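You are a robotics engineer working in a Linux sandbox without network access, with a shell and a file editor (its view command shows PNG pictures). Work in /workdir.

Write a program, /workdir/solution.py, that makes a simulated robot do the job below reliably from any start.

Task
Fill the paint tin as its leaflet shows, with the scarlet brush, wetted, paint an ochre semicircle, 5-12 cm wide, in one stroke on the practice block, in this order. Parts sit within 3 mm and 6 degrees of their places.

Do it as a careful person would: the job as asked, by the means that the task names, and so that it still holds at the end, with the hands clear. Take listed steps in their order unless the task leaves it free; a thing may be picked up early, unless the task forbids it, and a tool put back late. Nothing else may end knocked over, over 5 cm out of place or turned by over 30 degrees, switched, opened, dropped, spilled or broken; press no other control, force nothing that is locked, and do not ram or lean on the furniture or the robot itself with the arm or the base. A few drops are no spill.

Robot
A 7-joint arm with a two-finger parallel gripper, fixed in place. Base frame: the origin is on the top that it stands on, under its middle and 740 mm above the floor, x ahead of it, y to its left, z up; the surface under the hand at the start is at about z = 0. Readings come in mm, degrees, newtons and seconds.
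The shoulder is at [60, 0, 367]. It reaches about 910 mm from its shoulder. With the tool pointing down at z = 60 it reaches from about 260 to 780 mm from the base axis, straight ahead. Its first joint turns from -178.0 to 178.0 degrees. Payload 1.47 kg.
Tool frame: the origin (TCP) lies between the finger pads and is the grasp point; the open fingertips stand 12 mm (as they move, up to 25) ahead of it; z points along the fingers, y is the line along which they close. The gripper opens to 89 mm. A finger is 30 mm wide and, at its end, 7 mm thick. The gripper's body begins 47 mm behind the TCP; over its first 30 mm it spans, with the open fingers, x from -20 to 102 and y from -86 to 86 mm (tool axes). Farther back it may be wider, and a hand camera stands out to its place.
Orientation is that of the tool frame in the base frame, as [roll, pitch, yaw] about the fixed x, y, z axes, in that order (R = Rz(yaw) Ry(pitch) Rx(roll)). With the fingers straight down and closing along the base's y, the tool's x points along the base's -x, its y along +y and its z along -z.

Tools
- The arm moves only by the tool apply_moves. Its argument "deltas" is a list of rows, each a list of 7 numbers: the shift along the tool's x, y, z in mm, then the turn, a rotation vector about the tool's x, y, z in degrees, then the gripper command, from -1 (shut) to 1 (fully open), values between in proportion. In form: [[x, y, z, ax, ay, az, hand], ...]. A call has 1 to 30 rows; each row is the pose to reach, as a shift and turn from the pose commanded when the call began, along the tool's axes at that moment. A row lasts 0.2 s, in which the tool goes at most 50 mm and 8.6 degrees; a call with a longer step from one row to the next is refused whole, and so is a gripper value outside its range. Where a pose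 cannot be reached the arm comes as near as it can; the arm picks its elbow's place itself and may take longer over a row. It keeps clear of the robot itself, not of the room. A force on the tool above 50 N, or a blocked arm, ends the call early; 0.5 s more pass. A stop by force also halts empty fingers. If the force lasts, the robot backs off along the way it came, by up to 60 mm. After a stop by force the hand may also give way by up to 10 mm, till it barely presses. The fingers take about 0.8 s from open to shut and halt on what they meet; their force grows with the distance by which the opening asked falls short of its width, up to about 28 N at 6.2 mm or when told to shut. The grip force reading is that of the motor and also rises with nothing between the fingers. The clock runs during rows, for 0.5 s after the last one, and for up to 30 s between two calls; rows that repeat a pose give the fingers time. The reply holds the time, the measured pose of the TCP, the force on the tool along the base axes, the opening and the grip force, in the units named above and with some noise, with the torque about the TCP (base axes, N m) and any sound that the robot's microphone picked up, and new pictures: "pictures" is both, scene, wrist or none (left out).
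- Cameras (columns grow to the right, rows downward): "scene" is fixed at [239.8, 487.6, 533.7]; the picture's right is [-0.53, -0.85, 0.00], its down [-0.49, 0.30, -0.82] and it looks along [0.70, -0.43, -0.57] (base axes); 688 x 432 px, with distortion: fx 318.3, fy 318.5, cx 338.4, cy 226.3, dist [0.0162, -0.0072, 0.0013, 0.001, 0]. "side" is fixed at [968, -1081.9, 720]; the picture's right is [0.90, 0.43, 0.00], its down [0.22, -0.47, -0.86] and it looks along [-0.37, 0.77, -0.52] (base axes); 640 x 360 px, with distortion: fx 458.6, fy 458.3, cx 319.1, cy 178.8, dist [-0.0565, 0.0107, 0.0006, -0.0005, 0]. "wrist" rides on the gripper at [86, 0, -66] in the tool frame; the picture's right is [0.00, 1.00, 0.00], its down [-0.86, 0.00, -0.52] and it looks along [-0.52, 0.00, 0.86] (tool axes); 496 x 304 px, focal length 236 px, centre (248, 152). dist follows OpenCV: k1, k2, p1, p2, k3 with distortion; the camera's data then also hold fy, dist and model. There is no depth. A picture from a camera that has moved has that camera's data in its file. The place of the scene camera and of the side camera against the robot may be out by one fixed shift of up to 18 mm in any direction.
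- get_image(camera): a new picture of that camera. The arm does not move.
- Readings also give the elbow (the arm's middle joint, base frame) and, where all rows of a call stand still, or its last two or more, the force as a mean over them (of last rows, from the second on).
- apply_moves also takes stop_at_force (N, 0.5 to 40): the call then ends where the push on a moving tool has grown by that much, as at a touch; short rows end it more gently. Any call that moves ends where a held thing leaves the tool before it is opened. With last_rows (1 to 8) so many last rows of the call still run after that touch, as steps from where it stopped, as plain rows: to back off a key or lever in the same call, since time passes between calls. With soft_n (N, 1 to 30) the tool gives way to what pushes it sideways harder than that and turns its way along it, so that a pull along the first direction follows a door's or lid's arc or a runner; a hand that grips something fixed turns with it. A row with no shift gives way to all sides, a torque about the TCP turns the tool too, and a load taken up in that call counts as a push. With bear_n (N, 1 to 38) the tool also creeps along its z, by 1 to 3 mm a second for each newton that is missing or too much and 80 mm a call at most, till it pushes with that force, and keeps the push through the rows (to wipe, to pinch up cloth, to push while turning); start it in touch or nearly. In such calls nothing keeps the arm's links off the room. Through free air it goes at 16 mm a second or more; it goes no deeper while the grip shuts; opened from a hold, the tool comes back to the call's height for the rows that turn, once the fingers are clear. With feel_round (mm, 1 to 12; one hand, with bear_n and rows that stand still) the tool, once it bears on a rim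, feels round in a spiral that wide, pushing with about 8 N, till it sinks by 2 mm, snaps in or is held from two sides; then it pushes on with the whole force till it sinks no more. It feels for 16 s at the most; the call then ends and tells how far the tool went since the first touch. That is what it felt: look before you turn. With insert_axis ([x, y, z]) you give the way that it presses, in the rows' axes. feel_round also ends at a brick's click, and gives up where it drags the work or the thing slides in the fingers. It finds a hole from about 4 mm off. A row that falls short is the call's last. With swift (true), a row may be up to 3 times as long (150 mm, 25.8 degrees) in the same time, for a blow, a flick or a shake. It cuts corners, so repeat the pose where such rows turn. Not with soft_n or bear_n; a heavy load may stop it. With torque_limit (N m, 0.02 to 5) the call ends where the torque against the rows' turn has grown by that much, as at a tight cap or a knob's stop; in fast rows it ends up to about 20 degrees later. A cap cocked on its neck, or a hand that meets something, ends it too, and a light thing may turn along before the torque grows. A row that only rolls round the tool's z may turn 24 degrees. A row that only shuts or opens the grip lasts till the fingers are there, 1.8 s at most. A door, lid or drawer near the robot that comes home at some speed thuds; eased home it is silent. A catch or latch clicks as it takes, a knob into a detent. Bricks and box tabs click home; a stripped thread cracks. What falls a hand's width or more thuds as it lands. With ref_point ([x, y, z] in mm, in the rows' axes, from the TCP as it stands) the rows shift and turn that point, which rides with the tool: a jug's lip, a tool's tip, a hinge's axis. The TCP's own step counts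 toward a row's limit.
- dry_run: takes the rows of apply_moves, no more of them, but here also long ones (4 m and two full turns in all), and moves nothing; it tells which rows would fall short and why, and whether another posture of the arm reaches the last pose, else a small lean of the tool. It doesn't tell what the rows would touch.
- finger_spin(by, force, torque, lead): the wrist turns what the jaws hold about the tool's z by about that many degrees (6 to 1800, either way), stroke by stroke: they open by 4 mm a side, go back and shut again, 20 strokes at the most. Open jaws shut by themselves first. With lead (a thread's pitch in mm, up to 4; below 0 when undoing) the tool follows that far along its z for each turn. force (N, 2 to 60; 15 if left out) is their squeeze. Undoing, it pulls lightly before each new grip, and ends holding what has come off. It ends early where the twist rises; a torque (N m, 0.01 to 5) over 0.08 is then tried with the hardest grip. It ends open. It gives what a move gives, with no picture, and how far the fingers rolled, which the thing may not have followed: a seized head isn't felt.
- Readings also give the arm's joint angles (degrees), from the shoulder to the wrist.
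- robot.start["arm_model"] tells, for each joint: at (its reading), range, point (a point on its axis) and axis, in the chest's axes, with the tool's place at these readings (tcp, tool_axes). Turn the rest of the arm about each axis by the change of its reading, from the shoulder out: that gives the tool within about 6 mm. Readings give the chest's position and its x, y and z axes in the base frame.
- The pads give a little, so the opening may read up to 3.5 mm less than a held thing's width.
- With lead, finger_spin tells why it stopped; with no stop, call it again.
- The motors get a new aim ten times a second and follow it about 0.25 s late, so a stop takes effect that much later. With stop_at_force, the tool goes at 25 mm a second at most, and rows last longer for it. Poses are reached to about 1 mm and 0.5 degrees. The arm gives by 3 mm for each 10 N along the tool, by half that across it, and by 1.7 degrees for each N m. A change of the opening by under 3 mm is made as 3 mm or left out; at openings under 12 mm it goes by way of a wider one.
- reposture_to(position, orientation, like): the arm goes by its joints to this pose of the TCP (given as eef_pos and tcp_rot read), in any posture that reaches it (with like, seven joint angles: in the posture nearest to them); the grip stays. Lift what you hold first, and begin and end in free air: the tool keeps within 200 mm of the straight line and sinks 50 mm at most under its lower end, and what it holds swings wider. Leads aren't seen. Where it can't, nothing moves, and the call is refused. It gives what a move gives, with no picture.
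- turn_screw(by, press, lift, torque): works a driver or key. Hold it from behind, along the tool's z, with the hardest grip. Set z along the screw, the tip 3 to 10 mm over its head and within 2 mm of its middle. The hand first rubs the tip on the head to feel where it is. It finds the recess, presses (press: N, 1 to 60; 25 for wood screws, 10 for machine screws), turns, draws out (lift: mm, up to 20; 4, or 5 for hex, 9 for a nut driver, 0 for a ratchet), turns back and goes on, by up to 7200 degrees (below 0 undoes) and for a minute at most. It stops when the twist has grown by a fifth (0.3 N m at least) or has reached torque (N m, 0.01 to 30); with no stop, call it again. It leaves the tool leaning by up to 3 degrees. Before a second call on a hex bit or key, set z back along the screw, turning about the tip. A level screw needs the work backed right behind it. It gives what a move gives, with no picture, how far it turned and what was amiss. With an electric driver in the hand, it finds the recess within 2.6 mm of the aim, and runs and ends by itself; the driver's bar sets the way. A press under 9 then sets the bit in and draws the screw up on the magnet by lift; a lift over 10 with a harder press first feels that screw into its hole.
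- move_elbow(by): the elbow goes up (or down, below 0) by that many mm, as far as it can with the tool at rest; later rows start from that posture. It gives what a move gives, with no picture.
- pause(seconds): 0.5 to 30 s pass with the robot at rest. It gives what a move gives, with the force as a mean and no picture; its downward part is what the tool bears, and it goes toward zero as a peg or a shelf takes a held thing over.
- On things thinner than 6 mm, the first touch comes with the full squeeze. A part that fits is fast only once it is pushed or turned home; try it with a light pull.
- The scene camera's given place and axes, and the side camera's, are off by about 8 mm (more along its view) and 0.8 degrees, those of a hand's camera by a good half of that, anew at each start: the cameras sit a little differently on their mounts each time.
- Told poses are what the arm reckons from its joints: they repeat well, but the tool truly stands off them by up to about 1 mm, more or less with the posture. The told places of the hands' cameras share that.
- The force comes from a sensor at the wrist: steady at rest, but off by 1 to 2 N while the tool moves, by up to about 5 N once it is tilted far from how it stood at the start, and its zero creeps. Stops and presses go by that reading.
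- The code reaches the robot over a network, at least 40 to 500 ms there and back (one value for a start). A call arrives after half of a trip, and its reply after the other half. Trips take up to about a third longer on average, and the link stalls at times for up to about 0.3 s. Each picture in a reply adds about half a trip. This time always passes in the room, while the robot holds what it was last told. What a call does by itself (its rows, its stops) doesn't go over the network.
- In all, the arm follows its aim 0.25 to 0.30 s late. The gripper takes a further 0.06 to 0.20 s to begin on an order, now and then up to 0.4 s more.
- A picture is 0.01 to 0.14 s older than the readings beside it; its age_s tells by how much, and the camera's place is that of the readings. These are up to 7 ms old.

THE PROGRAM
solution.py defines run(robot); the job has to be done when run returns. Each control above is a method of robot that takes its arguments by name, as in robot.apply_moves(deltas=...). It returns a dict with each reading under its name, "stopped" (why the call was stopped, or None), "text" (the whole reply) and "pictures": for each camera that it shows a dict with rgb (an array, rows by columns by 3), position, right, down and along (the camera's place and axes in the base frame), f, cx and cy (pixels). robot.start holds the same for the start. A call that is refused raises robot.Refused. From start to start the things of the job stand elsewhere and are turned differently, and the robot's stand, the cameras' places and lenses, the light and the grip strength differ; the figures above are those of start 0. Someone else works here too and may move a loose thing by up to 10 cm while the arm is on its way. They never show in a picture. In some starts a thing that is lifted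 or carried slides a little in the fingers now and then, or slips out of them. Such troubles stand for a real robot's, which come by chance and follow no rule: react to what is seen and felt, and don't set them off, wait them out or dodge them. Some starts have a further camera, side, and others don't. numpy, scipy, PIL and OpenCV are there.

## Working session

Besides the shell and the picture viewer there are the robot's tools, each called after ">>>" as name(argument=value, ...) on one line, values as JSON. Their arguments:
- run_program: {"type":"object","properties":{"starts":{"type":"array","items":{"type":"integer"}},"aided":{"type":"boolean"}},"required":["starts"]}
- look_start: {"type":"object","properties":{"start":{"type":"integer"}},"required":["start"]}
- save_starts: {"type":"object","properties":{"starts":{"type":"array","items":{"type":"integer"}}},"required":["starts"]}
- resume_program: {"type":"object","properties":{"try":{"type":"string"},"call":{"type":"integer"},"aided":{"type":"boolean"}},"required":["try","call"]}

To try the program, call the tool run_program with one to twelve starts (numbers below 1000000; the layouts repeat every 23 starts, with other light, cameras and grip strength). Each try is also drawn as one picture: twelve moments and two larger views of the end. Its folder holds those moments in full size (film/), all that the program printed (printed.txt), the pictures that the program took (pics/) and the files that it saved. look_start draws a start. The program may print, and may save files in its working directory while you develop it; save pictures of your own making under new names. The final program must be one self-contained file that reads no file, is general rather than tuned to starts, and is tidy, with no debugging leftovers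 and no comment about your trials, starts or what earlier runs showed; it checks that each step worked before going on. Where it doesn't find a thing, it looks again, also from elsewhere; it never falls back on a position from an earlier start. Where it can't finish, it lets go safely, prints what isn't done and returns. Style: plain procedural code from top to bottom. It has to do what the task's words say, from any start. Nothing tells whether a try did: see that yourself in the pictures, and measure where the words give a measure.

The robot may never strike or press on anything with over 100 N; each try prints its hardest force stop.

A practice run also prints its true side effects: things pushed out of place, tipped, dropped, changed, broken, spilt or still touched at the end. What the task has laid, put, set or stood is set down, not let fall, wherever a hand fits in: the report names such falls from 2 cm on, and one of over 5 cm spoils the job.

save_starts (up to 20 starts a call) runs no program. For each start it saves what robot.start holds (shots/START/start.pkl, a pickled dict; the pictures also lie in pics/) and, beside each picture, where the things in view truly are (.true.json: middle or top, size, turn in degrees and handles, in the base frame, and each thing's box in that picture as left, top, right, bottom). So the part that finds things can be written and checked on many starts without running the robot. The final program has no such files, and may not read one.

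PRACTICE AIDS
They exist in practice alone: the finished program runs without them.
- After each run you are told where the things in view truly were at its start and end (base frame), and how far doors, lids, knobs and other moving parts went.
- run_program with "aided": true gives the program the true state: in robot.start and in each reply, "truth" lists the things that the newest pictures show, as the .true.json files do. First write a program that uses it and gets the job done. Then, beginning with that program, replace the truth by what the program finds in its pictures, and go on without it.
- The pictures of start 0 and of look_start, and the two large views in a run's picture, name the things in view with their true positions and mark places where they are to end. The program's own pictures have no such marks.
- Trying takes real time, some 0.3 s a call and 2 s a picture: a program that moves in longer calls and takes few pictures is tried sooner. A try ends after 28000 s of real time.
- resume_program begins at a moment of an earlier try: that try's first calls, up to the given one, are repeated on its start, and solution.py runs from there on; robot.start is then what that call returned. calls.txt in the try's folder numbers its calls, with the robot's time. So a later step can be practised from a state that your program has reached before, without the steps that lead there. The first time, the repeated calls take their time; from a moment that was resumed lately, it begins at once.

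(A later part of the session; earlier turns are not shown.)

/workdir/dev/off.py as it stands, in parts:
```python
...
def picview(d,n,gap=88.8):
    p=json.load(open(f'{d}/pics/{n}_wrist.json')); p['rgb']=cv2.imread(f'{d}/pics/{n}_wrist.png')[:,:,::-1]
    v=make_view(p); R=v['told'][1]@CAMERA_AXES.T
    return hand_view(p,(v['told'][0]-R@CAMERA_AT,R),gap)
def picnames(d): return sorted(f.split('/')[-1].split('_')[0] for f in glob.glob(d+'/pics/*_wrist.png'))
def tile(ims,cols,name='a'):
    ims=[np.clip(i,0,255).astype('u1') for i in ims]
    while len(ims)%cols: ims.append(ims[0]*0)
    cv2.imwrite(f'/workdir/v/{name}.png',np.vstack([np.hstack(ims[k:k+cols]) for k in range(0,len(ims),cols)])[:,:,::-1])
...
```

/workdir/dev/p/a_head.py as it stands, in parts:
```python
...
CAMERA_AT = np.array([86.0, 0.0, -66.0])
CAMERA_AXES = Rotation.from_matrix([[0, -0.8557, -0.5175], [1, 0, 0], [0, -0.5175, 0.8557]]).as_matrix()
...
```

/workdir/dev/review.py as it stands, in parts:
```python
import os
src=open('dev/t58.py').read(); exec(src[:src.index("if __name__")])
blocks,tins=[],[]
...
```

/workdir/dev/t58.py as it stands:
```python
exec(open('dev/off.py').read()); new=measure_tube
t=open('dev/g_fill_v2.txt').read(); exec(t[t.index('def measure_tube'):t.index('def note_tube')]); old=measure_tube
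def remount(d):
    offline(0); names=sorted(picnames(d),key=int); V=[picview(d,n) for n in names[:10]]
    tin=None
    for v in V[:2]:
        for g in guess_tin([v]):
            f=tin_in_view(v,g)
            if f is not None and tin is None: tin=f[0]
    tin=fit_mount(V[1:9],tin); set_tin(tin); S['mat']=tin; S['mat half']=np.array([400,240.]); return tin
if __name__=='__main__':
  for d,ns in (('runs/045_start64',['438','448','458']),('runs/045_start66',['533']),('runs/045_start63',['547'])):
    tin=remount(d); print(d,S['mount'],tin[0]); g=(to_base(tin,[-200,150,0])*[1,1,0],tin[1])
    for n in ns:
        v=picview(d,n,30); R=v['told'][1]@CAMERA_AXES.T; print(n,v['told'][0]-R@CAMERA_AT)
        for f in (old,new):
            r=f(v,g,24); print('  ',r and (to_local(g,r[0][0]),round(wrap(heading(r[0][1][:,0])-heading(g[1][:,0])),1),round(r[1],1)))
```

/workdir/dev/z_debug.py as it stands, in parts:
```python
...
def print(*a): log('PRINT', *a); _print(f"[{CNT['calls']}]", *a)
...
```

>>> run_program(starts=[194,195,196,197,198,199,500,501,502,503,504,505])

```text
start 194: the program ran to its end; ended at 1148 s after 598 calls; force stops 0; side effects: none; picture: runs/106_start194/film.png
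truly, at the start (base frame, mm): studio paint tin middle [469.0, 195.0, 17.0], turned -136.0 degrees; lemon yellow whole pan middle [662.0, 419.0, 18.0], turned -168.0 degrees; yellow ochre whole pan middle [511.0, 460.0, 6.0], turned -31.0 degrees; orange whole pan middle [644.0, 164.0, 18.0], turned -49.0 degrees; cadmium red whole pan middle [718.0, 300.0, 18.0], turned -71.0 degrees; rose whole pan middle [550.0, 397.0, 15.0], turned 32.0 degrees; violet whole pan middle [398.0, 261.0, 12.0], turned 72.0 degrees; cobalt blue whole pan middle [805.0, 321.0, 18.0], turned -1.0 degrees; turquoise whole pan middle [555.0, 297.0, 18.0], turned 31.0 degrees; sap green whole pan middle [712.0, 456.0, 18.0], turned -3.0 degrees; burnt umber whole pan middle [575.0, 339.0, 18.0], turned -90.0 degrees; lamp black whole pan middle [509.0, 327.0, 18.0], turned -25.0 degrees; chinese white whole pan middle [731.0, 145.0, 18.0], turned -174.0 degrees; travel brush tube middle [718.0, 225.0, 24.0], turned -136.0 degrees; scarlet brush middle [332.0, -60.0, 27.0], turned 44.0 degrees; practice block middle [314.0, 61.0, 16.0], turned -136.0 degrees
truly, at the end (base frame, mm): studio paint tin middle [476.0, 193.0, 17.0], turned -140.0 degrees; lemon yellow whole pan middle [546.0, 204.0, 22.0], turned -140.0 degrees; yellow ochre whole pan middle [527.0, 188.0, 22.0], turned 40.0 degrees; orange whole pan middle [509.0, 172.0, 22.0], turned 40.0 degrees; cadmium red whole pan middle [491.0, 157.0, 22.0], turned 40.0 degrees; rose whole pan middle [472.0, 142.0, 22.0], turned -140.0 degrees; violet whole pan middle [454.0, 126.0, 22.0], turned -140.0 degrees; cobalt blue whole pan middle [516.0, 238.0, 22.0], turned 40.0 degrees; turquoise whole pan middle [498.0, 223.0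, 22.0], turned 40.0 degrees; sap green whole pan middle [480.0, 208.0, 22.0], turned 40.0 degrees; burnt umber whole pan middle [462.0, 193.0, 22.0], turned 40.0 degrees; lamp black whole pan middle [443.0, 178.0, 22.0], turned -140.0 degrees; chinese white whole pan middle [425.0, 162.0, 22.0], turned 40.0 degrees; travel brush tube middle [448.0, 228.0, 21.0], turned -140.0 degrees; scarlet brush middle [333.0, -60.0, 27.0], turned 42.0 degrees; practice block middle [314.0, 61.0, 16.0], turned -136.0 degrees
Trying again: the thing slipped out of the fingers
Trying again: the arm stopped on its way (the held thing left the tool; the commanded pose is now the measured one)
The tin is filled and the semicircle is painted.

start 195: the program ran to its end; ended at 1024 s after 518 calls; force stops 0; side effects: none; picture: runs/106_start195/film.png
truly, at the start (base frame, mm): studio paint tin middle [417.0, 92.0, 17.0], turned -135.0 degrees; lemon yellow whole pan middle [700.0, 358.0, 18.0], turned -97.0 degrees; yellow ochre whole pan middle [581.0, 257.0, 18.0], turned -102.0 degrees; orange whole pan middle [629.0, 47.0, 18.0], turned 128.0 degrees; cadmium red whole pan middle [770.0, 216.0, 18.0], turned 165.0 degrees; rose whole pan middle [475.0, 283.0, 12.0], turned 43.0 degrees; violet whole pan middle [229.0, 120.0, 6.0], turned -113.0 degrees; cobalt blue whole pan middle [716.0, 201.0, 18.0], turned -3.0 degrees; turquoise whole pan middle [676.0, 310.0, 18.0], turned -144.0 degrees; sap green whole pan middle [484.0, 417.0, 6.0], turned -18.0 degrees; burnt umber whole pan middle [413.0, 372.0, 6.0], turned -114.0 degrees; lamp black whole pan middle [665.0, 404.0, 18.0], turned -69.0 degrees; chinese white whole pan middle [629.0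, 138.0, 18.0], turned -40.0 degrees; travel brush tube middle [665.0, 127.0, 24.0], turned -135.0 degrees; scarlet brush middle [286.0, -166.0, 27.0], turned 45.0 degrees; practice block middle [265.0, -46.0, 16.0], turned -135.0 degrees
truly, at the end (base frame, mm): studio paint tin middle [417.0, 92.0, 17.0], turned -135.0 degrees; lemon yellow whole pan middle [485.0, 108.0, 22.0], turned 45.0 degrees; yellow ochre whole pan middle [469.0, 91.0, 22.0], turned -135.0 degrees; orange whole pan middle [452.0, 75.0, 22.0], turned -135.0 degrees; cadmium red whole pan middle [435.0, 58.0, 22.0], turned -135.0 degrees; rose whole pan middle [418.0, 40.0, 22.0], turned 45.0 degrees; violet whole pan middle [401.0, 25.0, 22.0], turned 45.0 degrees; cobalt blue whole pan middle [452.0, 141.0, 22.0], turned 45.0 degrees; turquoise whole pan middle [436.0, 124.0, 22.0], turned -135.0 degrees; sap green whole pan middle [419.0, 107.0, 22.0], turned 45.0 degrees; burnt umber whole pan middle [403.0, 90.0, 22.0], turned 45.0 degrees; lamp black whole pan middle [385.0, 74.0, 22.0], turned -135.0 degrees; chinese white whole pan middle [368.0, 56.0, 22.0], turned -135.0 degrees; travel brush tube middle [384.0, 123.0, 20.0], turned -135.0 degrees; scarlet brush middle [287.0, -167.0, 27.0], turned 26.0 degrees; practice block middle [265.0, -46.0, 16.0], turned -135.0 degrees
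The tin is filled and the semicircle is painted.

start 196: the program ran to its end; ended at 907 s after 491 calls; force stops 0; side effects: none; picture: runs/106_start196/film.png
truly, at the start (base frame, mm): studio paint tin middle [509.0, -184.0, 17.0], turned -45.0 degrees; lemon yellow whole pan middle [315.0, -36.0, 18.0], turned 124.0 degrees; yellow ochre whole pan middle [392.0, -32.0, 18.0], turned 62.0 degrees; orange whole pan middle [423.0, 23.0, 18.0], turned 138.0 degrees; cadmium red whole pan middle [450.0, 148.0, 18.0], turned -131.0 degrees; rose whole pan middle [296.0, 51.0, 18.0], turned 26.0 degrees; violet whole pan middle [306.0, -133.0, 10.0], turned -95.0 degrees; cobalt blue whole pan middle [320.0, 136.0, 18.0], turned -96.0 degrees; turquoise whole pan middle [231.0, 35.0, 18.0], turned 149.0 degrees; sap green whole pan middle [190.0, -201.0, 6.0], turned -172.0 degrees; burnt umber whole pan middle [191.0, -137.0, 6.0], turned -119.0 degrees; lamp black whole pan middle [239.0, -167.0, 6.0], turned 177.0 degrees; chinese white whole pan middle [563.0, 51.0, 18.0], turned 113.0 degrees; travel brush tube middle [474.0, 64.0, 24.0], turned -45.0 degrees; scarlet brush middle [767.0, -315.0, 27.0], turned 135.0 degrees; practice block middle [647.0, -336.0, 16.0], turned -45.0 degrees
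truly, at the end (base frame, mm): studio paint tin middle [508.0, -183.0, 17.0], turned -45.0 degrees; lemon yellow whole pan middle [492.0, -116.0, 22.0], turned 135.0 degrees; yellow ochre whole pan middle [508.0, -132.0, 22.0], turned 135.0 degrees; orange whole pan middle [525.0, -150.0, 22.0], turned 135.0 degrees; cadmium red whole pan middle [542.0, -166.0, 22.0], turned 135.0 degrees; rose whole pan middle [558.0, -183.0, 22.0], turned -46.0 degrees; violet whole pan middle [576.0, -200.0, 22.0], turned -45.0 degrees; cobalt blue whole pan middle [459.0, -148.0, 22.0], turned -45.0 degrees; turquoise whole pan middle [475.0, -165.0, 22.0], turned -45.0 degrees; sap green whole pan middle [492.0, -181.0, 22.0], turned -45.0 degrees; burnt umber whole pan middle [509.0, -199.0, 22.0], turned 135.0 degrees; lamp black whole pan middle [526.0, -216.0, 22.0], turned 135.0 degrees; chinese white whole pan middle [543.0, -233.0, 22.0], turned 135.0 degrees; travel brush tube middle [476.0, -216.0, 20.0], turned -45.0 degrees; scarlet brush middle [766.0, -315.0, 27.0], turned 135.0 degrees; practice block middle [647.0, -336.0, 16.0], turned -45.0 degrees
Trying again: the pan did not show as it was
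Trying again: the arm stopped on its way (the held thing left the tool; the commanded pose is now the measured one)
Trying again: it did not go into its place
The tin is filled and the semicircle is painted.

start 197: the program ran to its end; ended at 912 s after 484 calls; force stops 0; side effects: none; picture: runs/106_start197/film.png
truly, at the start (base frame, mm): studio paint tin middle [230.0, 360.0, 17.0], turned -90.0 degrees; lemon yellow whole pan middle [252.0, 695.0, 18.0], turned 169.0 degrees; yellow ochre whole pan middle [132.0, 610.0, 12.0], turned -139.0 degrees; orange whole pan middle [431.0, 549.0, 18.0], turned -162.0 degrees; cadmium red whole pan middle [463.0, 608.0, 18.0], turned -114.0 degrees; rose whole pan middle [161.0, 505.0, 18.0], turned 41.0 degrees; violet whole pan middle [238.0, 580.0, 18.0], turned 78.0 degrees; cobalt blue whole pan middle [435.0, 657.0, 18.0], turned 22.0 degrees; turquoise whole pan middle [208.0, 723.0, 18.0], turned 32.0 degrees; sap green whole pan middle [160.0, 704.0, 18.0], turned -124.0 degrees; burnt umber whole pan middle [181.0, 652.0, 18.0], turned 158.0 degrees; lamp black whole pan middle [227.0, 645.0, 18.0], turned -23.0 degrees; chinese white whole pan middle [415.0, 488.0, 18.0], turned 149.0 degrees; travel brush tube middle [380.0, 560.0, 24.0], turned -90.0 degrees; scarlet brush middle [320.0, 85.0, 27.0], turned 90.0 degrees; practice block middle [220.0, 155.0, 16.0], turned -90.0 degrees
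truly, at the end (base frame, mm): studio paint tin middle [230.0, 360.0, 17.0], turned -90.0 degrees; lemon yellow whole pan middle [267.0, 420.0, 22.0], turned 90.0 degrees; yellow ochre whole pan middle [266.0, 396.0, 22.0], turned 90.0 degrees; orange whole pan middle [267.0, 373.0, 22.0], turned -90.0 degrees; cadmium red whole pan middle [266.0, 349.0, 22.0], turned 90.0 degrees; rose whole pan middle [267.0, 324.0, 22.0], turned -90.0 degrees; violet whole pan middle [267.0, 301.0, 22.0], turned -90.0 degrees; cobalt blue whole pan middle [221.0, 420.0, 22.0], turned 90.0 degrees; turquoise whole pan middle [220.0, 396.0, 22.0], turned 90.0 degrees; sap green whole pan middle [221.0, 372.0, 22.0], turned -90.0 degrees; burnt umber whole pan middle [221.0, 348.0, 22.0], turned -90.0 degrees; lamp black whole pan middle [221.0, 325.0, 22.0], turned -90.0 degrees; chinese white whole pan middle [220.0, 301.0, 22.0], turned -90.0 degrees; travel brush tube middle [184.0, 360.0, 20.0], turned -90.0 degrees; scarlet brush middle [321.0, 84.0, 27.0], turned 89.0 degrees; practice block middle [220.0, 155.0, 16.0], turned -90.0 degrees
Trying again: the pan did not show as it was
The tin is filled and the semicircle is painted.

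start 198: the program ran to its end; ended at 1208 s after 546 calls; force stops 0; side effects: none; picture: runs/106_start198/film.png
truly, at the start (base frame, mm): studio paint tin middle [230.0, 410.0, 17.0], turned -90.0 degrees; lemon yellow whole pan middle [259.0, 586.0, 18.0], turned -14.0 degrees; yellow ochre whole pan middle [174.0, 787.0, 18.0], turned 66.0 degrees; orange whole pan middle [482.0, 433.0, 10.0], turned 6.0 degrees; cadmium red whole pan middle [355.0, 697.0, 18.0], turned 29.0 degrees; rose whole pan middle [132.0, 606.0, 10.0], turned -7.0 degrees; violet whole pan middle [177.0, 678.0, 18.0], turned 28.0 degrees; cobalt blue whole pan middle [262.0, 777.0, 18.0], turned -131.0 degrees; turquoise whole pan middle [251.0, 672.0, 18.0], turned 18.0 degrees; sap green whole pan middle [90.0, 344.0, 6.0], turned 46.0 degrees; burnt umber whole pan middle [192.0, 585.0, 18.0], turned 73.0 degrees; lamp black whole pan middle [99.0, 727.0, 6.0], turned 50.0 degrees; chinese white whole pan middle [312.0, 530.0, 18.0], turned 42.0 degrees; travel brush tube middle [380.0, 610.0, 24.0], turned -90.0 degrees; scarlet brush middle [320.0, 135.0, 27.0], turned 90.0 degrees; practice block middle [220.0, 205.0, 16.0], turned -90.0 degrees
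truly, at the end (base frame, mm): studio paint tin middle [229.0, 409.0, 17.0], turned -90.0 degrees; lemon yellow whole pan middle [265.0, 469.0, 22.0], turned -90.0 degrees; yellow ochre whole pan middle [265.0, 445.0, 22.0], turned 90.0 degrees; orange whole pan middle [265.0, 421.0, 22.0], turned 90.0 degrees; cadmium red whole pan middle [265.0, 397.0, 22.0], turned 90.0 degrees; rose whole pan middle [265.0, 374.0, 22.0], turned 90.0 degrees; violet whole pan middle [265.0, 350.0, 22.0], turned -90.0 degrees; cobalt blue whole pan middle [219.0, 468.0, 22.0], turned 90.0 degrees; turquoise whole pan middle [219.0, 445.0, 22.0], turned 90.0 degrees; sap green whole pan middle [219.0, 421.0, 22.0], turned 90.0 degrees; burnt umber whole pan middle [219.0, 398.0, 22.0], turned -90.0 degrees; lamp black whole pan middle [220.0, 373.0, 22.0], turned 90.0 degrees; chinese white whole pan middle [219.0, 349.0, 22.0], turned -90.0 degrees; travel brush tube middle [183.0, 409.0, 21.0], turned -90.0 degrees; scarlet brush middle [318.0, 134.0, 27.0], turned 92.0 degrees; practice block middle [220.0, 205.0, 16.0], turned -90.0 degrees
Trying again: the arm stopped on its way (the held thing left the tool; the commanded pose is now the measured one)
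The tin is filled and the semicircle is painted.

start 199: the program ran to its end; ended at 917 s after 477 calls; force stops 0; side effects: none; picture: runs/106_start199/film.png
truly, at the start (base frame, mm): studio paint tin middle [241.0, 354.0, 17.0], turned -89.0 degrees; lemon yellow whole pan middle [259.0, 739.0, 18.0], turned 170.0 degrees; yellow ochre whole pan middle [254.0, 499.0, 18.0], turned 24.0 degrees; orange whole pan middle [339.0, 518.0, 18.0], turned 148.0 degrees; cadmium red whole pan middle [342.0, 737.0, 18.0], turned -51.0 degrees; rose whole pan middle [219.0, 699.0, 18.0], turned 163.0 degrees; violet whole pan middle [148.0, 592.0, 14.0], turned -96.0 degrees; cobalt blue whole pan middle [279.0, 654.0, 18.0], turned 89.0 degrees; turquoise whole pan middle [46.0, 587.0, 6.0], turned -63.0 degrees; sap green whole pan middle [145.0, 440.0, 13.0], turned -75.0 degrees; burnt umber whole pan middle [81.0, 255.0, 6.0], turned -100.0 degrees; lamp black whole pan middle [172.0, 495.0, 18.0], turned 90.0 degrees; chinese white whole pan middle [421.0, 559.0, 18.0], turned -174.0 degrees; travel brush tube middle [389.0, 556.0, 24.0], turned -89.0 degrees; scarlet brush middle [335.0, 80.0, 27.0], turned 91.0 degrees; practice block middle [234.0, 149.0, 16.0], turned -89.0 degrees
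truly, at the end (base frame, mm): studio paint tin middle [241.0, 354.0, 17.0], turned -89.0 degrees; lemon yellow whole pan middle [276.0, 414.0, 22.0], turned 91.0 degrees; yellow ochre whole pan middle [277.0, 391.0, 22.0], turned 91.0 degrees; orange whole pan middle [277.0, 366.0, 22.0], turned 91.0 degrees; cadmium red whole pan middle [277.0, 343.0, 22.0], turned 91.0 degrees; rose whole pan middle [277.0, 318.0, 22.0], turned 91.0 degrees; violet whole pan middle [278.0, 295.0, 22.0], turned -89.0 degrees; cobalt blue whole pan middle [231.0, 414.0, 22.0], turned 91.0 degrees; turquoise whole pan middle [230.0, 390.0, 22.0], turned -89.0 degrees; sap green whole pan middle [231.0, 365.0, 22.0], turned 91.0 degrees; burnt umber whole pan middle [231.0, 342.0, 22.0], turned 91.0 degrees; lamp black whole pan middle [231.0, 319.0, 22.0], turned -89.0 degrees; chinese white whole pan middle [232.0, 294.0, 22.0], turned 91.0 degrees; travel brush tube middle [195.0, 353.0, 21.0], turned -89.0 degrees; scarlet brush middle [335.0, 81.0, 27.0], turned 91.0 degrees; practice block middle [234.0, 149.0, 16.0], turned -89.0 degrees
The tin is filled and the semicircle is painted.

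start 500: the program ran to its end; ended at 988 s after 458 calls; force stops 0; side effects: none; picture: runs/106_start500/film.png
truly, at the start (base frame, mm): studio paint tin middle [509.0, -184.0, 17.0], turned -45.0 degrees; lemon yellow whole pan middle [415.0, -227.0, 6.0], turned 38.0 degrees; yellow ochre whole pan middle [341.0, -147.0, 14.0], turned -83.0 degrees; orange whole pan middle [555.0, 91.0, 18.0], turned -176.0 degrees; cadmium red whole pan middle [397.0, 31.0, 18.0], turned 126.0 degrees; rose whole pan middle [366.0, -57.0, 18.0], turned -82.0 degrees; violet whole pan middle [286.0, -24.0, 18.0], turned 152.0 degrees; cobalt blue whole pan middle [453.0, 168.0, 18.0], turned 57.0 degrees; turquoise whole pan middle [236.0, -140.0, 6.0], turned 132.0 degrees; sap green whole pan middle [493.0, -352.0, 6.0], turned -107.0 degrees; burnt umber whole pan middle [218.0, -206.0, 6.0], turned 137.0 degrees; lamp black whole pan middle [288.0, 47.0, 18.0], turned 88.0 degrees; chinese white whole pan middle [513.0, 130.0, 18.0], turned -176.0 degrees; travel brush tube middle [474.0, 64.0, 24.0], turned -45.0 degrees; scarlet brush middle [767.0, -315.0, 27.0], turned 135.0 degrees; practice block middle [647.0, -336.0, 16.0], turned -45.0 degrees
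truly, at the end (base frame, mm): studio paint tin middle [509.0, -183.0, 17.0], turned -45.0 degrees; lemon yellow whole pan middle [493.0, -115.0, 22.0], turned 135.0 degrees; yellow ochre whole pan middle [509.0, -132.0, 22.0], turned 135.0 degrees; orange whole pan middle [526.0, -149.0, 22.0], turned -45.0 degrees; cadmium red whole pan middle [543.0, -165.0, 22.0], turned -45.0 degrees; rose whole pan middle [561.0, -183.0, 22.0], turned -45.0 degrees; violet whole pan middle [577.0, -200.0, 22.0], turned 135.0 degrees; cobalt blue whole pan middle [460.0, -149.0, 22.0], turned 136.0 degrees; turquoise whole pan middle [477.0, -165.0, 22.0], turned -44.0 degrees; sap green whole pan middle [493.0, -182.0, 22.0], turned -45.0 degrees; burnt umber whole pan middle [511.0, -198.0, 22.0], turned 135.0 degrees; lamp black whole pan middle [528.0, -215.0, 22.0], turned 135.0 degrees; chinese white whole pan middle [545.0, -232.0, 22.0], turned 135.0 degrees; travel brush tube middle [477.0, -216.0, 20.0], turned -45.0 degrees; scarlet brush middle [766.0, -313.0, 27.0], turned 132.0 degrees; practice block middle [647.0, -336.0, 16.0], turned -45.0 degrees
The tin is filled and the semicircle is painted.

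start 501: the program ran to its end; ended at 1015 s after 475 calls; force stops 0; side effects: none; picture: runs/106_start501/film.png
truly, at the start (base frame, mm): studio paint tin middle [505.0, 238.0, 17.0], turned 0.0 degrees; lemon yellow whole pan middle [273.0, 193.0, 18.0], turned 37.0 degrees; yellow ochre whole pan middle [137.0, 220.0, 18.0], turned -92.0 degrees; orange whole pan middle [385.0, 371.0, 18.0], turned 55.0 degrees; cadmium red whole pan middle [136.0, 275.0, 18.0], turned 65.0 degrees; rose whole pan middle [402.0, 134.0, 10.0], turned 65.0 degrees; violet whole pan middle [336.0, 213.0, 18.0], turned -174.0 degrees; cobalt blue whole pan middle [110.0, 341.0, 18.0], turned -176.0 degrees; turquoise whole pan middle [352.0, -43.0, 6.0], turned -135.0 degrees; sap green whole pan middle [671.0, 99.0, 6.0], turned 16.0 degrees; burnt umber whole pan middle [461.0, 127.0, 6.0], turned -23.0 degrees; lamp black whole pan middle [211.0, 155.0, 18.0], turned 84.0 degrees; chinese white whole pan middle [329.0, 351.0, 18.0], turned -114.0 degrees; travel brush tube middle [305.0, 388.0, 24.0], turned 0.0 degrees; scarlet brush middle [780.0, 327.0, 27.0], turned 180.0 degrees; practice block middle [710.0, 227.0, 16.0], turned 0.0 degrees
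truly, at the end (base frame, mm): studio paint tin middle [504.0, 238.0, 17.0], turned 0.0 degrees; lemon yellow whole pan middle [445.0, 274.0, 22.0], turned -179.0 degrees; yellow ochre whole pan middle [469.0, 274.0, 22.0], turned 0.0 degrees; orange whole pan middle [492.0, 274.0, 22.0], turned -180.0 degrees; cadmium red whole pan middle [517.0, 274.0, 22.0], turned 0.0 degrees; rose whole pan middle [541.0, 274.0, 22.0], turned 180.0 degrees; violet whole pan middle [564.0, 274.0, 22.0], turned 180.0 degrees; cobalt blue whole pan middle [445.0, 228.0, 22.0], turned 0.0 degrees; turquoise whole pan middle [468.0, 228.0, 22.0], turned 0.0 degrees; sap green whole pan middle [492.0, 228.0, 22.0], turned -180.0 degrees; burnt umber whole pan middle [516.0, 228.0, 22.0], turned 180.0 degrees; lamp black whole pan middle [540.0, 227.0, 22.0], turned -179.0 degrees; chinese white whole pan middle [564.0, 228.0, 22.0], turned -180.0 degrees; travel brush tube middle [503.0, 192.0, 20.0], turned 0.0 degrees; scarlet brush middle [780.0, 327.0, 27.0], turned 180.0 degrees; practice block middle [710.0, 227.0, 16.0], turned 0.0 degrees
Trying again: the pan did not show as it was
Trying again: the pan did not show as it was
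The tin is filled and the semicircle is painted.

start 502: the program ran to its end; ended at 850 s after 444 calls; force stops 0; side effects: none; picture: runs/106_start502/film.png
truly, at the start (base frame, mm): studio paint tin middle [237.0, 349.0, 17.0], turned -92.0 degrees; lemon yellow whole pan middle [224.0, 501.0, 18.0], turned 78.0 degrees; yellow ochre whole pan middle [177.0, 716.0, 18.0], turned 31.0 degrees; orange whole pan middle [447.0, 267.0, 18.0], turned -155.0 degrees; cadmium red whole pan middle [393.0, 667.0, 18.0], turned 90.0 degrees; rose whole pan middle [66.0, 592.0, 6.0], turned 170.0 degrees; violet whole pan middle [89.0, 504.0, 6.0], turned -96.0 degrees; cobalt blue whole pan middle [345.0, 690.0, 18.0], turned -10.0 degrees; turquoise whole pan middle [157.0, 612.0, 15.0], turned 68.0 degrees; sap green whole pan middle [208.0, 660.0, 18.0], turned 59.0 degrees; burnt umber whole pan middle [235.0, 601.0, 18.0], turned -37.0 degrees; lamp black whole pan middle [196.0, 551.0, 18.0], turned 60.0 degrees; chinese white whole pan middle [345.0, 471.0, 18.0], turned 10.0 degrees; travel brush tube middle [395.0, 543.0, 24.0], turned -92.0 degrees; scarlet brush middle [316.0, 71.0, 27.0], turned 88.0 degrees; practice block middle [219.0, 145.0, 16.0], turned -92.0 degrees
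truly, at the end (base frame, mm): studio paint tin middle [237.0, 350.0, 17.0], turned -92.0 degrees; lemon yellow whole pan middle [275.0, 408.0, 22.0], turned 88.0 degrees; yellow ochre whole pan middle [274.0, 384.0, 22.0], turned -92.0 degrees; orange whole pan middle [274.0, 361.0, 22.0], turned 88.0 degrees; cadmium red whole pan middle [273.0, 337.0, 22.0], turned -92.0 degrees; rose whole pan middle [272.0, 313.0, 22.0], turned 88.0 degrees; violet whole pan middle [271.0, 289.0, 22.0], turned 88.0 degrees; cobalt blue whole pan middle [230.0, 410.0, 22.0], turned -92.0 degrees; turquoise whole pan middle [228.0, 386.0, 22.0], turned 88.0 degrees; sap green whole pan middle [228.0, 362.0, 22.0], turned 88.0 degrees; burnt umber whole pan middle [227.0, 338.0, 22.0], turned 88.0 degrees; lamp black whole pan middle [226.0, 315.0, 22.0], turned -93.0 degrees; chinese white whole pan middle [225.0, 291.0, 22.0], turned -92.0 degrees; travel brush tube middle [191.0, 352.0, 20.0], turned -92.0 degrees; scarlet brush middle [316.0, 73.0, 27.0], turned 87.0 degrees; practice block middle [219.0, 145.0, 16.0], turned -92.0 degrees
The tin is filled and the semicircle is painted.

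start 503: the program ran to its end; ended at 1113 s after 531 calls; force stops 0; side effects: none; picture: runs/106_start503/film.png
truly, at the start (base frame, mm): studio paint tin middle [453.0, 127.0, 17.0], turned -135.0 degrees; lemon yellow whole pan middle [577.0, 305.0, 18.0], turned 44.0 degrees; yellow ochre whole pan middle [592.0, 403.0, 12.0], turned -132.0 degrees; orange whole pan middle [755.0, 132.0, 18.0], turned 37.0 degrees; cadmium red whole pan middle [779.0, 312.0, 18.0], turned 168.0 degrees; rose whole pan middle [717.0, 355.0, 18.0], turned 166.0 degrees; violet whole pan middle [269.0, 139.0, 6.0], turned -167.0 degrees; cobalt blue whole pan middle [616.0, 240.0, 18.0], turned 19.0 degrees; turquoise whole pan middle [634.0, 351.0, 18.0], turned 91.0 degrees; sap green whole pan middle [653.0, 456.0, 14.0], turned -133.0 degrees; burnt umber whole pan middle [323.0, 139.0, 10.0], turned 135.0 degrees; lamp black whole pan middle [389.0, 214.0, 10.0], turned -75.0 degrees; chinese white whole pan middle [637.0, -34.0, 13.0], turned 101.0 degrees; travel brush tube middle [700.0, 162.0, 24.0], turned -135.0 degrees; scarlet brush middle [322.0, -131.0, 27.0], turned 45.0 degrees; practice block middle [301.0, -11.0, 16.0], turned -135.0 degrees
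truly, at the end (base frame, mm): studio paint tin middle [452.0, 128.0, 17.0], turned -135.0 degrees; lemon yellow whole pan middle [519.0, 144.0, 22.0], turned 44.0 degrees; yellow ochre whole pan middle [502.0, 128.0, 22.0], turned -135.0 degrees; orange whole pan middle [486.0, 111.0, 22.0], turned 45.0 degrees; cadmium red whole pan middle [468.0, 94.0, 22.0], turned -135.0 degrees; rose whole pan middle [451.0, 77.0, 22.0], turned -135.0 degrees; violet whole pan middle [434.0, 60.0, 22.0], turned 45.0 degrees; cobalt blue whole pan middle [487.0, 176.0, 22.0], turned 45.0 degrees; turquoise whole pan middle [469.0, 160.0, 22.0], turned 45.0 degrees; sap green whole pan middle [453.0, 144.0, 22.0], turned -135.0 degrees; burnt umber whole pan middle [436.0, 127.0, 22.0], turned -136.0 degrees; lamp black whole pan middle [419.0, 110.0, 22.0], turned -135.0 degrees; chinese white whole pan middle [402.0, 93.0, 22.0], turned 44.0 degrees; travel brush tube middle [419.0, 160.0, 21.0], turned -135.0 degrees; scarlet brush middle [321.0, -130.0, 27.0], turned 45.0 degrees; practice block middle [301.0, -11.0, 16.0], turned -135.0 degrees
The tin is filled and the semicircle is painted.

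start 504: the program ran to its end; ended at 1054 s after 470 calls; force stops 0; side effects: none; picture: runs/106_start504/film.png
truly, at the start (base frame, mm): studio paint tin middle [230.0, 310.0, 17.0], turned -90.0 degrees; lemon yellow whole pan middle [249.0, 518.0, 18.0], turned -103.0 degrees; yellow ochre whole pan middle [131.0, 233.0, 12.0], turned -79.0 degrees; orange whole pan middle [340.0, 492.0, 18.0], turned 121.0 degrees; cadmium red whole pan middle [325.0, 565.0, 18.0], turned -176.0 degrees; rose whole pan middle [254.0, 453.0, 18.0], turned 120.0 degrees; violet whole pan middle [162.0, 677.0, 18.0], turned -66.0 degrees; cobalt blue whole pan middle [441.0, 547.0, 18.0], turned -140.0 degrees; turquoise whole pan middle [82.0, 637.0, 6.0], turned 51.0 degrees; sap green whole pan middle [125.0, 350.0, 6.0], turned 108.0 degrees; burnt umber whole pan middle [204.0, 466.0, 18.0], turned 97.0 degrees; lamp black whole pan middle [131.0, 552.0, 6.0], turned 18.0 degrees; chinese white whole pan middle [443.0, 326.0, 18.0], turned -95.0 degrees; travel brush tube middle [380.0, 510.0, 24.0], turned -90.0 degrees; scarlet brush middle [320.0, 35.0, 27.0], turned 90.0 degrees; practice block middle [220.0, 105.0, 16.0], turned -90.0 degrees
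truly, at the end (base frame, mm): studio paint tin middle [230.0, 310.0, 17.0], turned -90.0 degrees; lemon yellow whole pan middle [265.0, 370.0, 22.0], turned -90.0 degrees; yellow ochre whole pan middle [266.0, 346.0, 22.0], turned -90.0 degrees; orange whole pan middle [266.0, 322.0, 22.0], turned -90.0 degrees; cadmium red whole pan middle [266.0, 298.0, 22.0], turned -90.0 degrees; rose whole pan middle [266.0, 274.0, 22.0], turned 90.0 degrees; violet whole pan middle [266.0, 251.0, 22.0], turned -89.0 degrees; cobalt blue whole pan middle [219.0, 369.0, 22.0], turned -90.0 degrees; turquoise whole pan middle [220.0, 346.0, 22.0], turned 90.0 degrees; sap green whole pan middle [220.0, 322.0, 22.0], turned -90.0 degrees; burnt umber whole pan middle [219.0, 298.0, 22.0], turned -90.0 degrees; lamp black whole pan middle [220.0, 274.0, 22.0], turned -90.0 degrees; chinese white whole pan middle [220.0, 251.0, 22.0], turned -91.0 degrees; travel brush tube middle [184.0, 309.0, 20.0], turned -90.0 degrees; scarlet brush middle [319.0, 33.0, 27.0], turned 91.0 degrees; practice block middle [220.0, 105.0, 16.0], turned -90.0 degrees
The tin is filled and the semicircle is painted.

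start 505: the program ran to its end; ended at 1282 s after 564 calls; force stops 0; side effects: none; picture: runs/106_start505/film.png
truly, at the start (base frame, mm): studio paint tin middle [490.0, 230.0, 17.0], turned 0.0 degrees; lemon yellow whole pan middle [270.0, 127.0, 6.0], turned 171.0 degrees; yellow ochre whole pan middle [269.0, -20.0, 6.0], turned 55.0 degrees; orange whole pan middle [465.0, 478.0, 6.0], turned -96.0 degrees; cadmium red whole pan middle [118.0, 281.0, 18.0], turned 85.0 degrees; rose whole pan middle [423.0, 123.0, 10.0], turned -51.0 degrees; violet whole pan middle [330.0, 237.0, 18.0], turned -93.0 degrees; cobalt blue whole pan middle [208.0, 376.0, 18.0], turned 177.0 degrees; turquoise whole pan middle [165.0, 243.0, 18.0], turned -118.0 degrees; sap green whole pan middle [308.0, 178.0, 18.0], turned 72.0 degrees; burnt umber whole pan middle [197.0, 191.0, 18.0], turned -49.0 degrees; lamp black whole pan middle [174.0, 121.0, 10.0], turned -91.0 degrees; chinese white whole pan middle [280.0, 297.0, 18.0], turned -117.0 degrees; travel brush tube middle [290.0, 380.0, 24.0], turned 0.0 degrees; scarlet brush middle [765.0, 320.0, 27.0], turned 180.0 degrees; practice block middle [695.0, 220.0, 16.0], turned 0.0 degrees
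truly, at the end (base frame, mm): studio paint tin middle [490.0, 230.0, 17.0], turned 0.0 degrees; lemon yellow whole pan middle [430.0, 267.0, 22.0], turned 180.0 degrees; yellow ochre whole pan middle [454.0, 267.0, 22.0], turned -180.0 degrees; orange whole pan middle [478.0, 266.0, 22.0], turned 180.0 degrees; cadmium red whole pan middle [501.0, 267.0, 22.0], turned 0.0 degrees; rose whole pan middle [525.0, 267.0, 22.0], turned 0.0 degrees; violet whole pan middle [549.0, 267.0, 22.0], turned 180.0 degrees; cobalt blue whole pan middle [431.0, 221.0, 22.0], turned 0.0 degrees; turquoise whole pan middle [454.0, 221.0, 22.0], turned 0.0 degrees; sap green whole pan middle [477.0, 221.0, 22.0], turned 180.0 degrees; burnt umber whole pan middle [501.0, 220.0, 22.0], turned 180.0 degrees; lamp black whole pan middle [106.0, 106.0, 10.0], turned -64.0 degrees; chinese white whole pan middle [280.0, 297.0, 18.0], turned -117.0 degrees; travel brush tube middle [290.0, 380.0, 24.0], turned 0.0 degrees; scarlet brush middle [765.0, 320.0, 27.0], turned 180.0 degrees; practice block middle [695.0, 220.0, 16.0], turned 0.0 degrees
Trying again: the pan did not show as it was
Trying again: the fingers did not shut on the thing
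Trying again: no way to grip the pan
Trying again: no place to look from
Trying again: no place to look from
Trying again: no place to look from
Trying again: no place to look from
Trying again: no place to look from
Trying again: no place to look from
Trying again: no place to look from
Trying again: no place to look from
Trying again: no place to look from
Not done: the lamp black pan, the chinese white pan, the tube, the semicircle, putting the brush back
```

```bash
cd /workdir; python3 dev/review.py 106; cat > dev/t109b.py <<'EOF'
import os
src=open('dev/t58.py').read(); exec(src[:src.index("if __name__")])
d=sys.argv[1]; c=np.array(eval(sys.argv[2])); 
names=sorted(picnames(d),key=int)
tin=remount(d)
ims=[]
for nm in names:
    v=picview(d,nm); R=v['told'][1]@CAMERA_AXES.T; p=v['told'][0]-R@CAMERA_AT
    if np.linalg.norm(p[:2]-c)>110 or p[2]>200: continue
    print(nm,p.round(),'z',R[:,2].round(2),'y',R[:,1].round(2))
    im=cv2.resize(v['rgb'],None,fx=.75,fy=.75); cv2.putText(im,nm,(3,18),0,.7,(255,0,0),2); ims.append(im)
tile(ims[:25],5,'c')
EOF
python3 dev/t109b.py runs/106_start505 "(160,115)"
```

```text
194 figures (w x h mm): [(77.5, 47.5)] rgb [169. 122.  54.]
195 figures (w x h mm): [(78.0, 48.5)] rgb [228. 141.  42.]
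196 figures (w x h mm): [(73.5, 44.0)] rgb [238. 198. 116.]
197 figures (w x h mm): [(76.5, 48.0)] rgb [207. 143.  39.]
198 figures (w x h mm): [(80.0, 47.5)] rgb [173. 119.  30.]
199 figures (w x h mm): [(75.5, 48.5)] rgb [217. 165.  58.]
500 figures (w x h mm): [(74.5, 46.0)] rgb [176. 130.  49.]
501 figures (w x h mm): [(74.5, 46.5)] rgb [191. 153.  72.]
502 figures (w x h mm): [(77.5, 49.5)] rgb [219. 164.  57.]
503 figures (w x h mm): [(79.5, 47.0)] rgb [234. 145.  33.]
504 figures (w x h mm): [(74.5, 47.5)] rgb [182. 146.  71.]
505 not done
115 [202. 114.  81.] z [-0.25  0.06 -0.97] y [ 0.22  0.98 -0.  ]
120 [201. 115.  82.] z [-0.49  0.11 -0.86] y [-0.22 -0.98  0.  ]
126 [202. 114.  81.] z [-0.25  0.06 -0.97] y [ 0.22  0.98 -0.  ]
144 [261. 137.  99.] z [-0. -0. -1.] y [-0.47 -0.88  0.  ]
149 [204. 201.  99.] z [ 0.   -0.01 -1.  ] y [-0.57  0.82 -0.  ]
152 [269. 125.  73.] z [-0. -0. -1.] y [ 0.99 -0.15 -0.  ]
384 [199. 196.  75.] z [-0.13 -0.11 -0.99] y [ 0.66 -0.75 -0.  ]
422 [186. 125.  79.] z [-0.49  0.47 -0.73] y [-0.8  -0.57  0.17]
433 [204. 116.  94.] z [-0.25  0.06 -0.97] y [0.22 0.97 0.  ]
435 [218.  93. 120.] z [-0.42  0.27 -0.87] y [ 0.54  0.84 -0.  ]
445 [187.  98. 104.] z [-0.5   0.02 -0.86] y [-0.04 -1.    0.  ]
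447 [187.  98. 104.] z [-0.5   0.02 -0.86] y [-0.04 -1.    0.  ]
449 [187.  98. 104.] z [-0.5   0.02 -0.86] y [-0.04 -1.    0.  ]
451 [196.  47. 132.] z [-0.41  0.28 -0.87] y [-0.57 -0.82  0.  ]
454 [172. 138. 155.] z [-0.24 -0.11 -0.97] y [ 0.43 -0.9   0.  ]
456 [172. 138. 155.] z [-0.24 -0.11 -0.97] y [ 0.43 -0.9   0.  ]
478 [200.  55. 132.] z [-0.42  0.28 -0.86] y [-0.57 -0.82  0.01]
481 [182. 122. 155.] z [-0.26 -0.02 -0.97] y [ 0.09 -1.   -0.  ]
483 [176. 146. 155.] z [-0.23 -0.11 -0.97] y [ 0.43 -0.91  0.  ]
497 [199.  53. 132.] z [-0.41  0.28 -0.87] y [-0.57 -0.82  0.  ]
500 [182. 120. 155.] z [-0.26 -0.02 -0.97] y [ 0.09 -1.    0.  ]
502 [176. 143. 155.] z [-0.23 -0.11 -0.97] y [ 0.42 -0.91  0.  ]
521 [199.  55. 132.] z [-0.41  0.28 -0.87] y [-0.57 -0.82  0.  ]
524 [182. 122. 155.] z [-0.26 -0.02 -0.97] y [ 0.09 -1.   -0.  ]
526 [175. 145. 155.] z [-0.23 -0.11 -0.97] y [ 0.42 -0.91 -0.  ]
540 [200.  57. 132.] z [-0.41  0.28 -0.87] y [-0.56 -0.83  0.  ]
543 [182. 124. 155.] z [-0.26 -0.03 -0.96] y [ 0.1 -1.   0. ]
545 [175. 147. 154.] z [-0.24 -0.12 -0.96] y [ 0.43 -0.9   0.  ]
558 [200.  57. 132.] z [-0.42  0.28 -0.87] y [-0.56 -0.83  0.  ]
561 [182. 123. 155.] z [-0.26 -0.02 -0.97] y [ 0.1 -1.  -0. ]
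563 [175. 147. 155.] z [-0.23 -0.11 -0.97] y [ 0.43 -0.9  -0.  ]
577 [200.  55. 132.] z [-0.41  0.29 -0.86] y [-0.57 -0.82  0.  ]
580 [182. 122. 155.] z [-0.26 -0.03 -0.96] y [ 0.09 -1.    0.  ]
582 [176. 145. 155.] z [-0.24 -0.11 -0.96] y [ 0.42 -0.91  0.  ]
596 [200.  55. 131.] z [-0.41  0.29 -0.86] y [-0.57 -0.82  0.  ]
599 [182. 122. 154.] z [-0.26 -0.03 -0.97] y [ 0.09 -1.    0.  ]
601 [175. 145. 155.] z [-0.23 -0.11 -0.97] y [ 0.43 -0.9   0.  ]
615 [200.  55. 132.] z [-0.41  0.28 -0.86] y [-0.57 -0.82  0.  ]
618 [182. 122. 155.] z [-0.26 -0.03 -0.97] y [ 0.09 -1.    0.  ]
620 [175. 145. 155.] z [-0.23 -0.11 -0.97] y [ 0.42 -0.91  0.  ]
```

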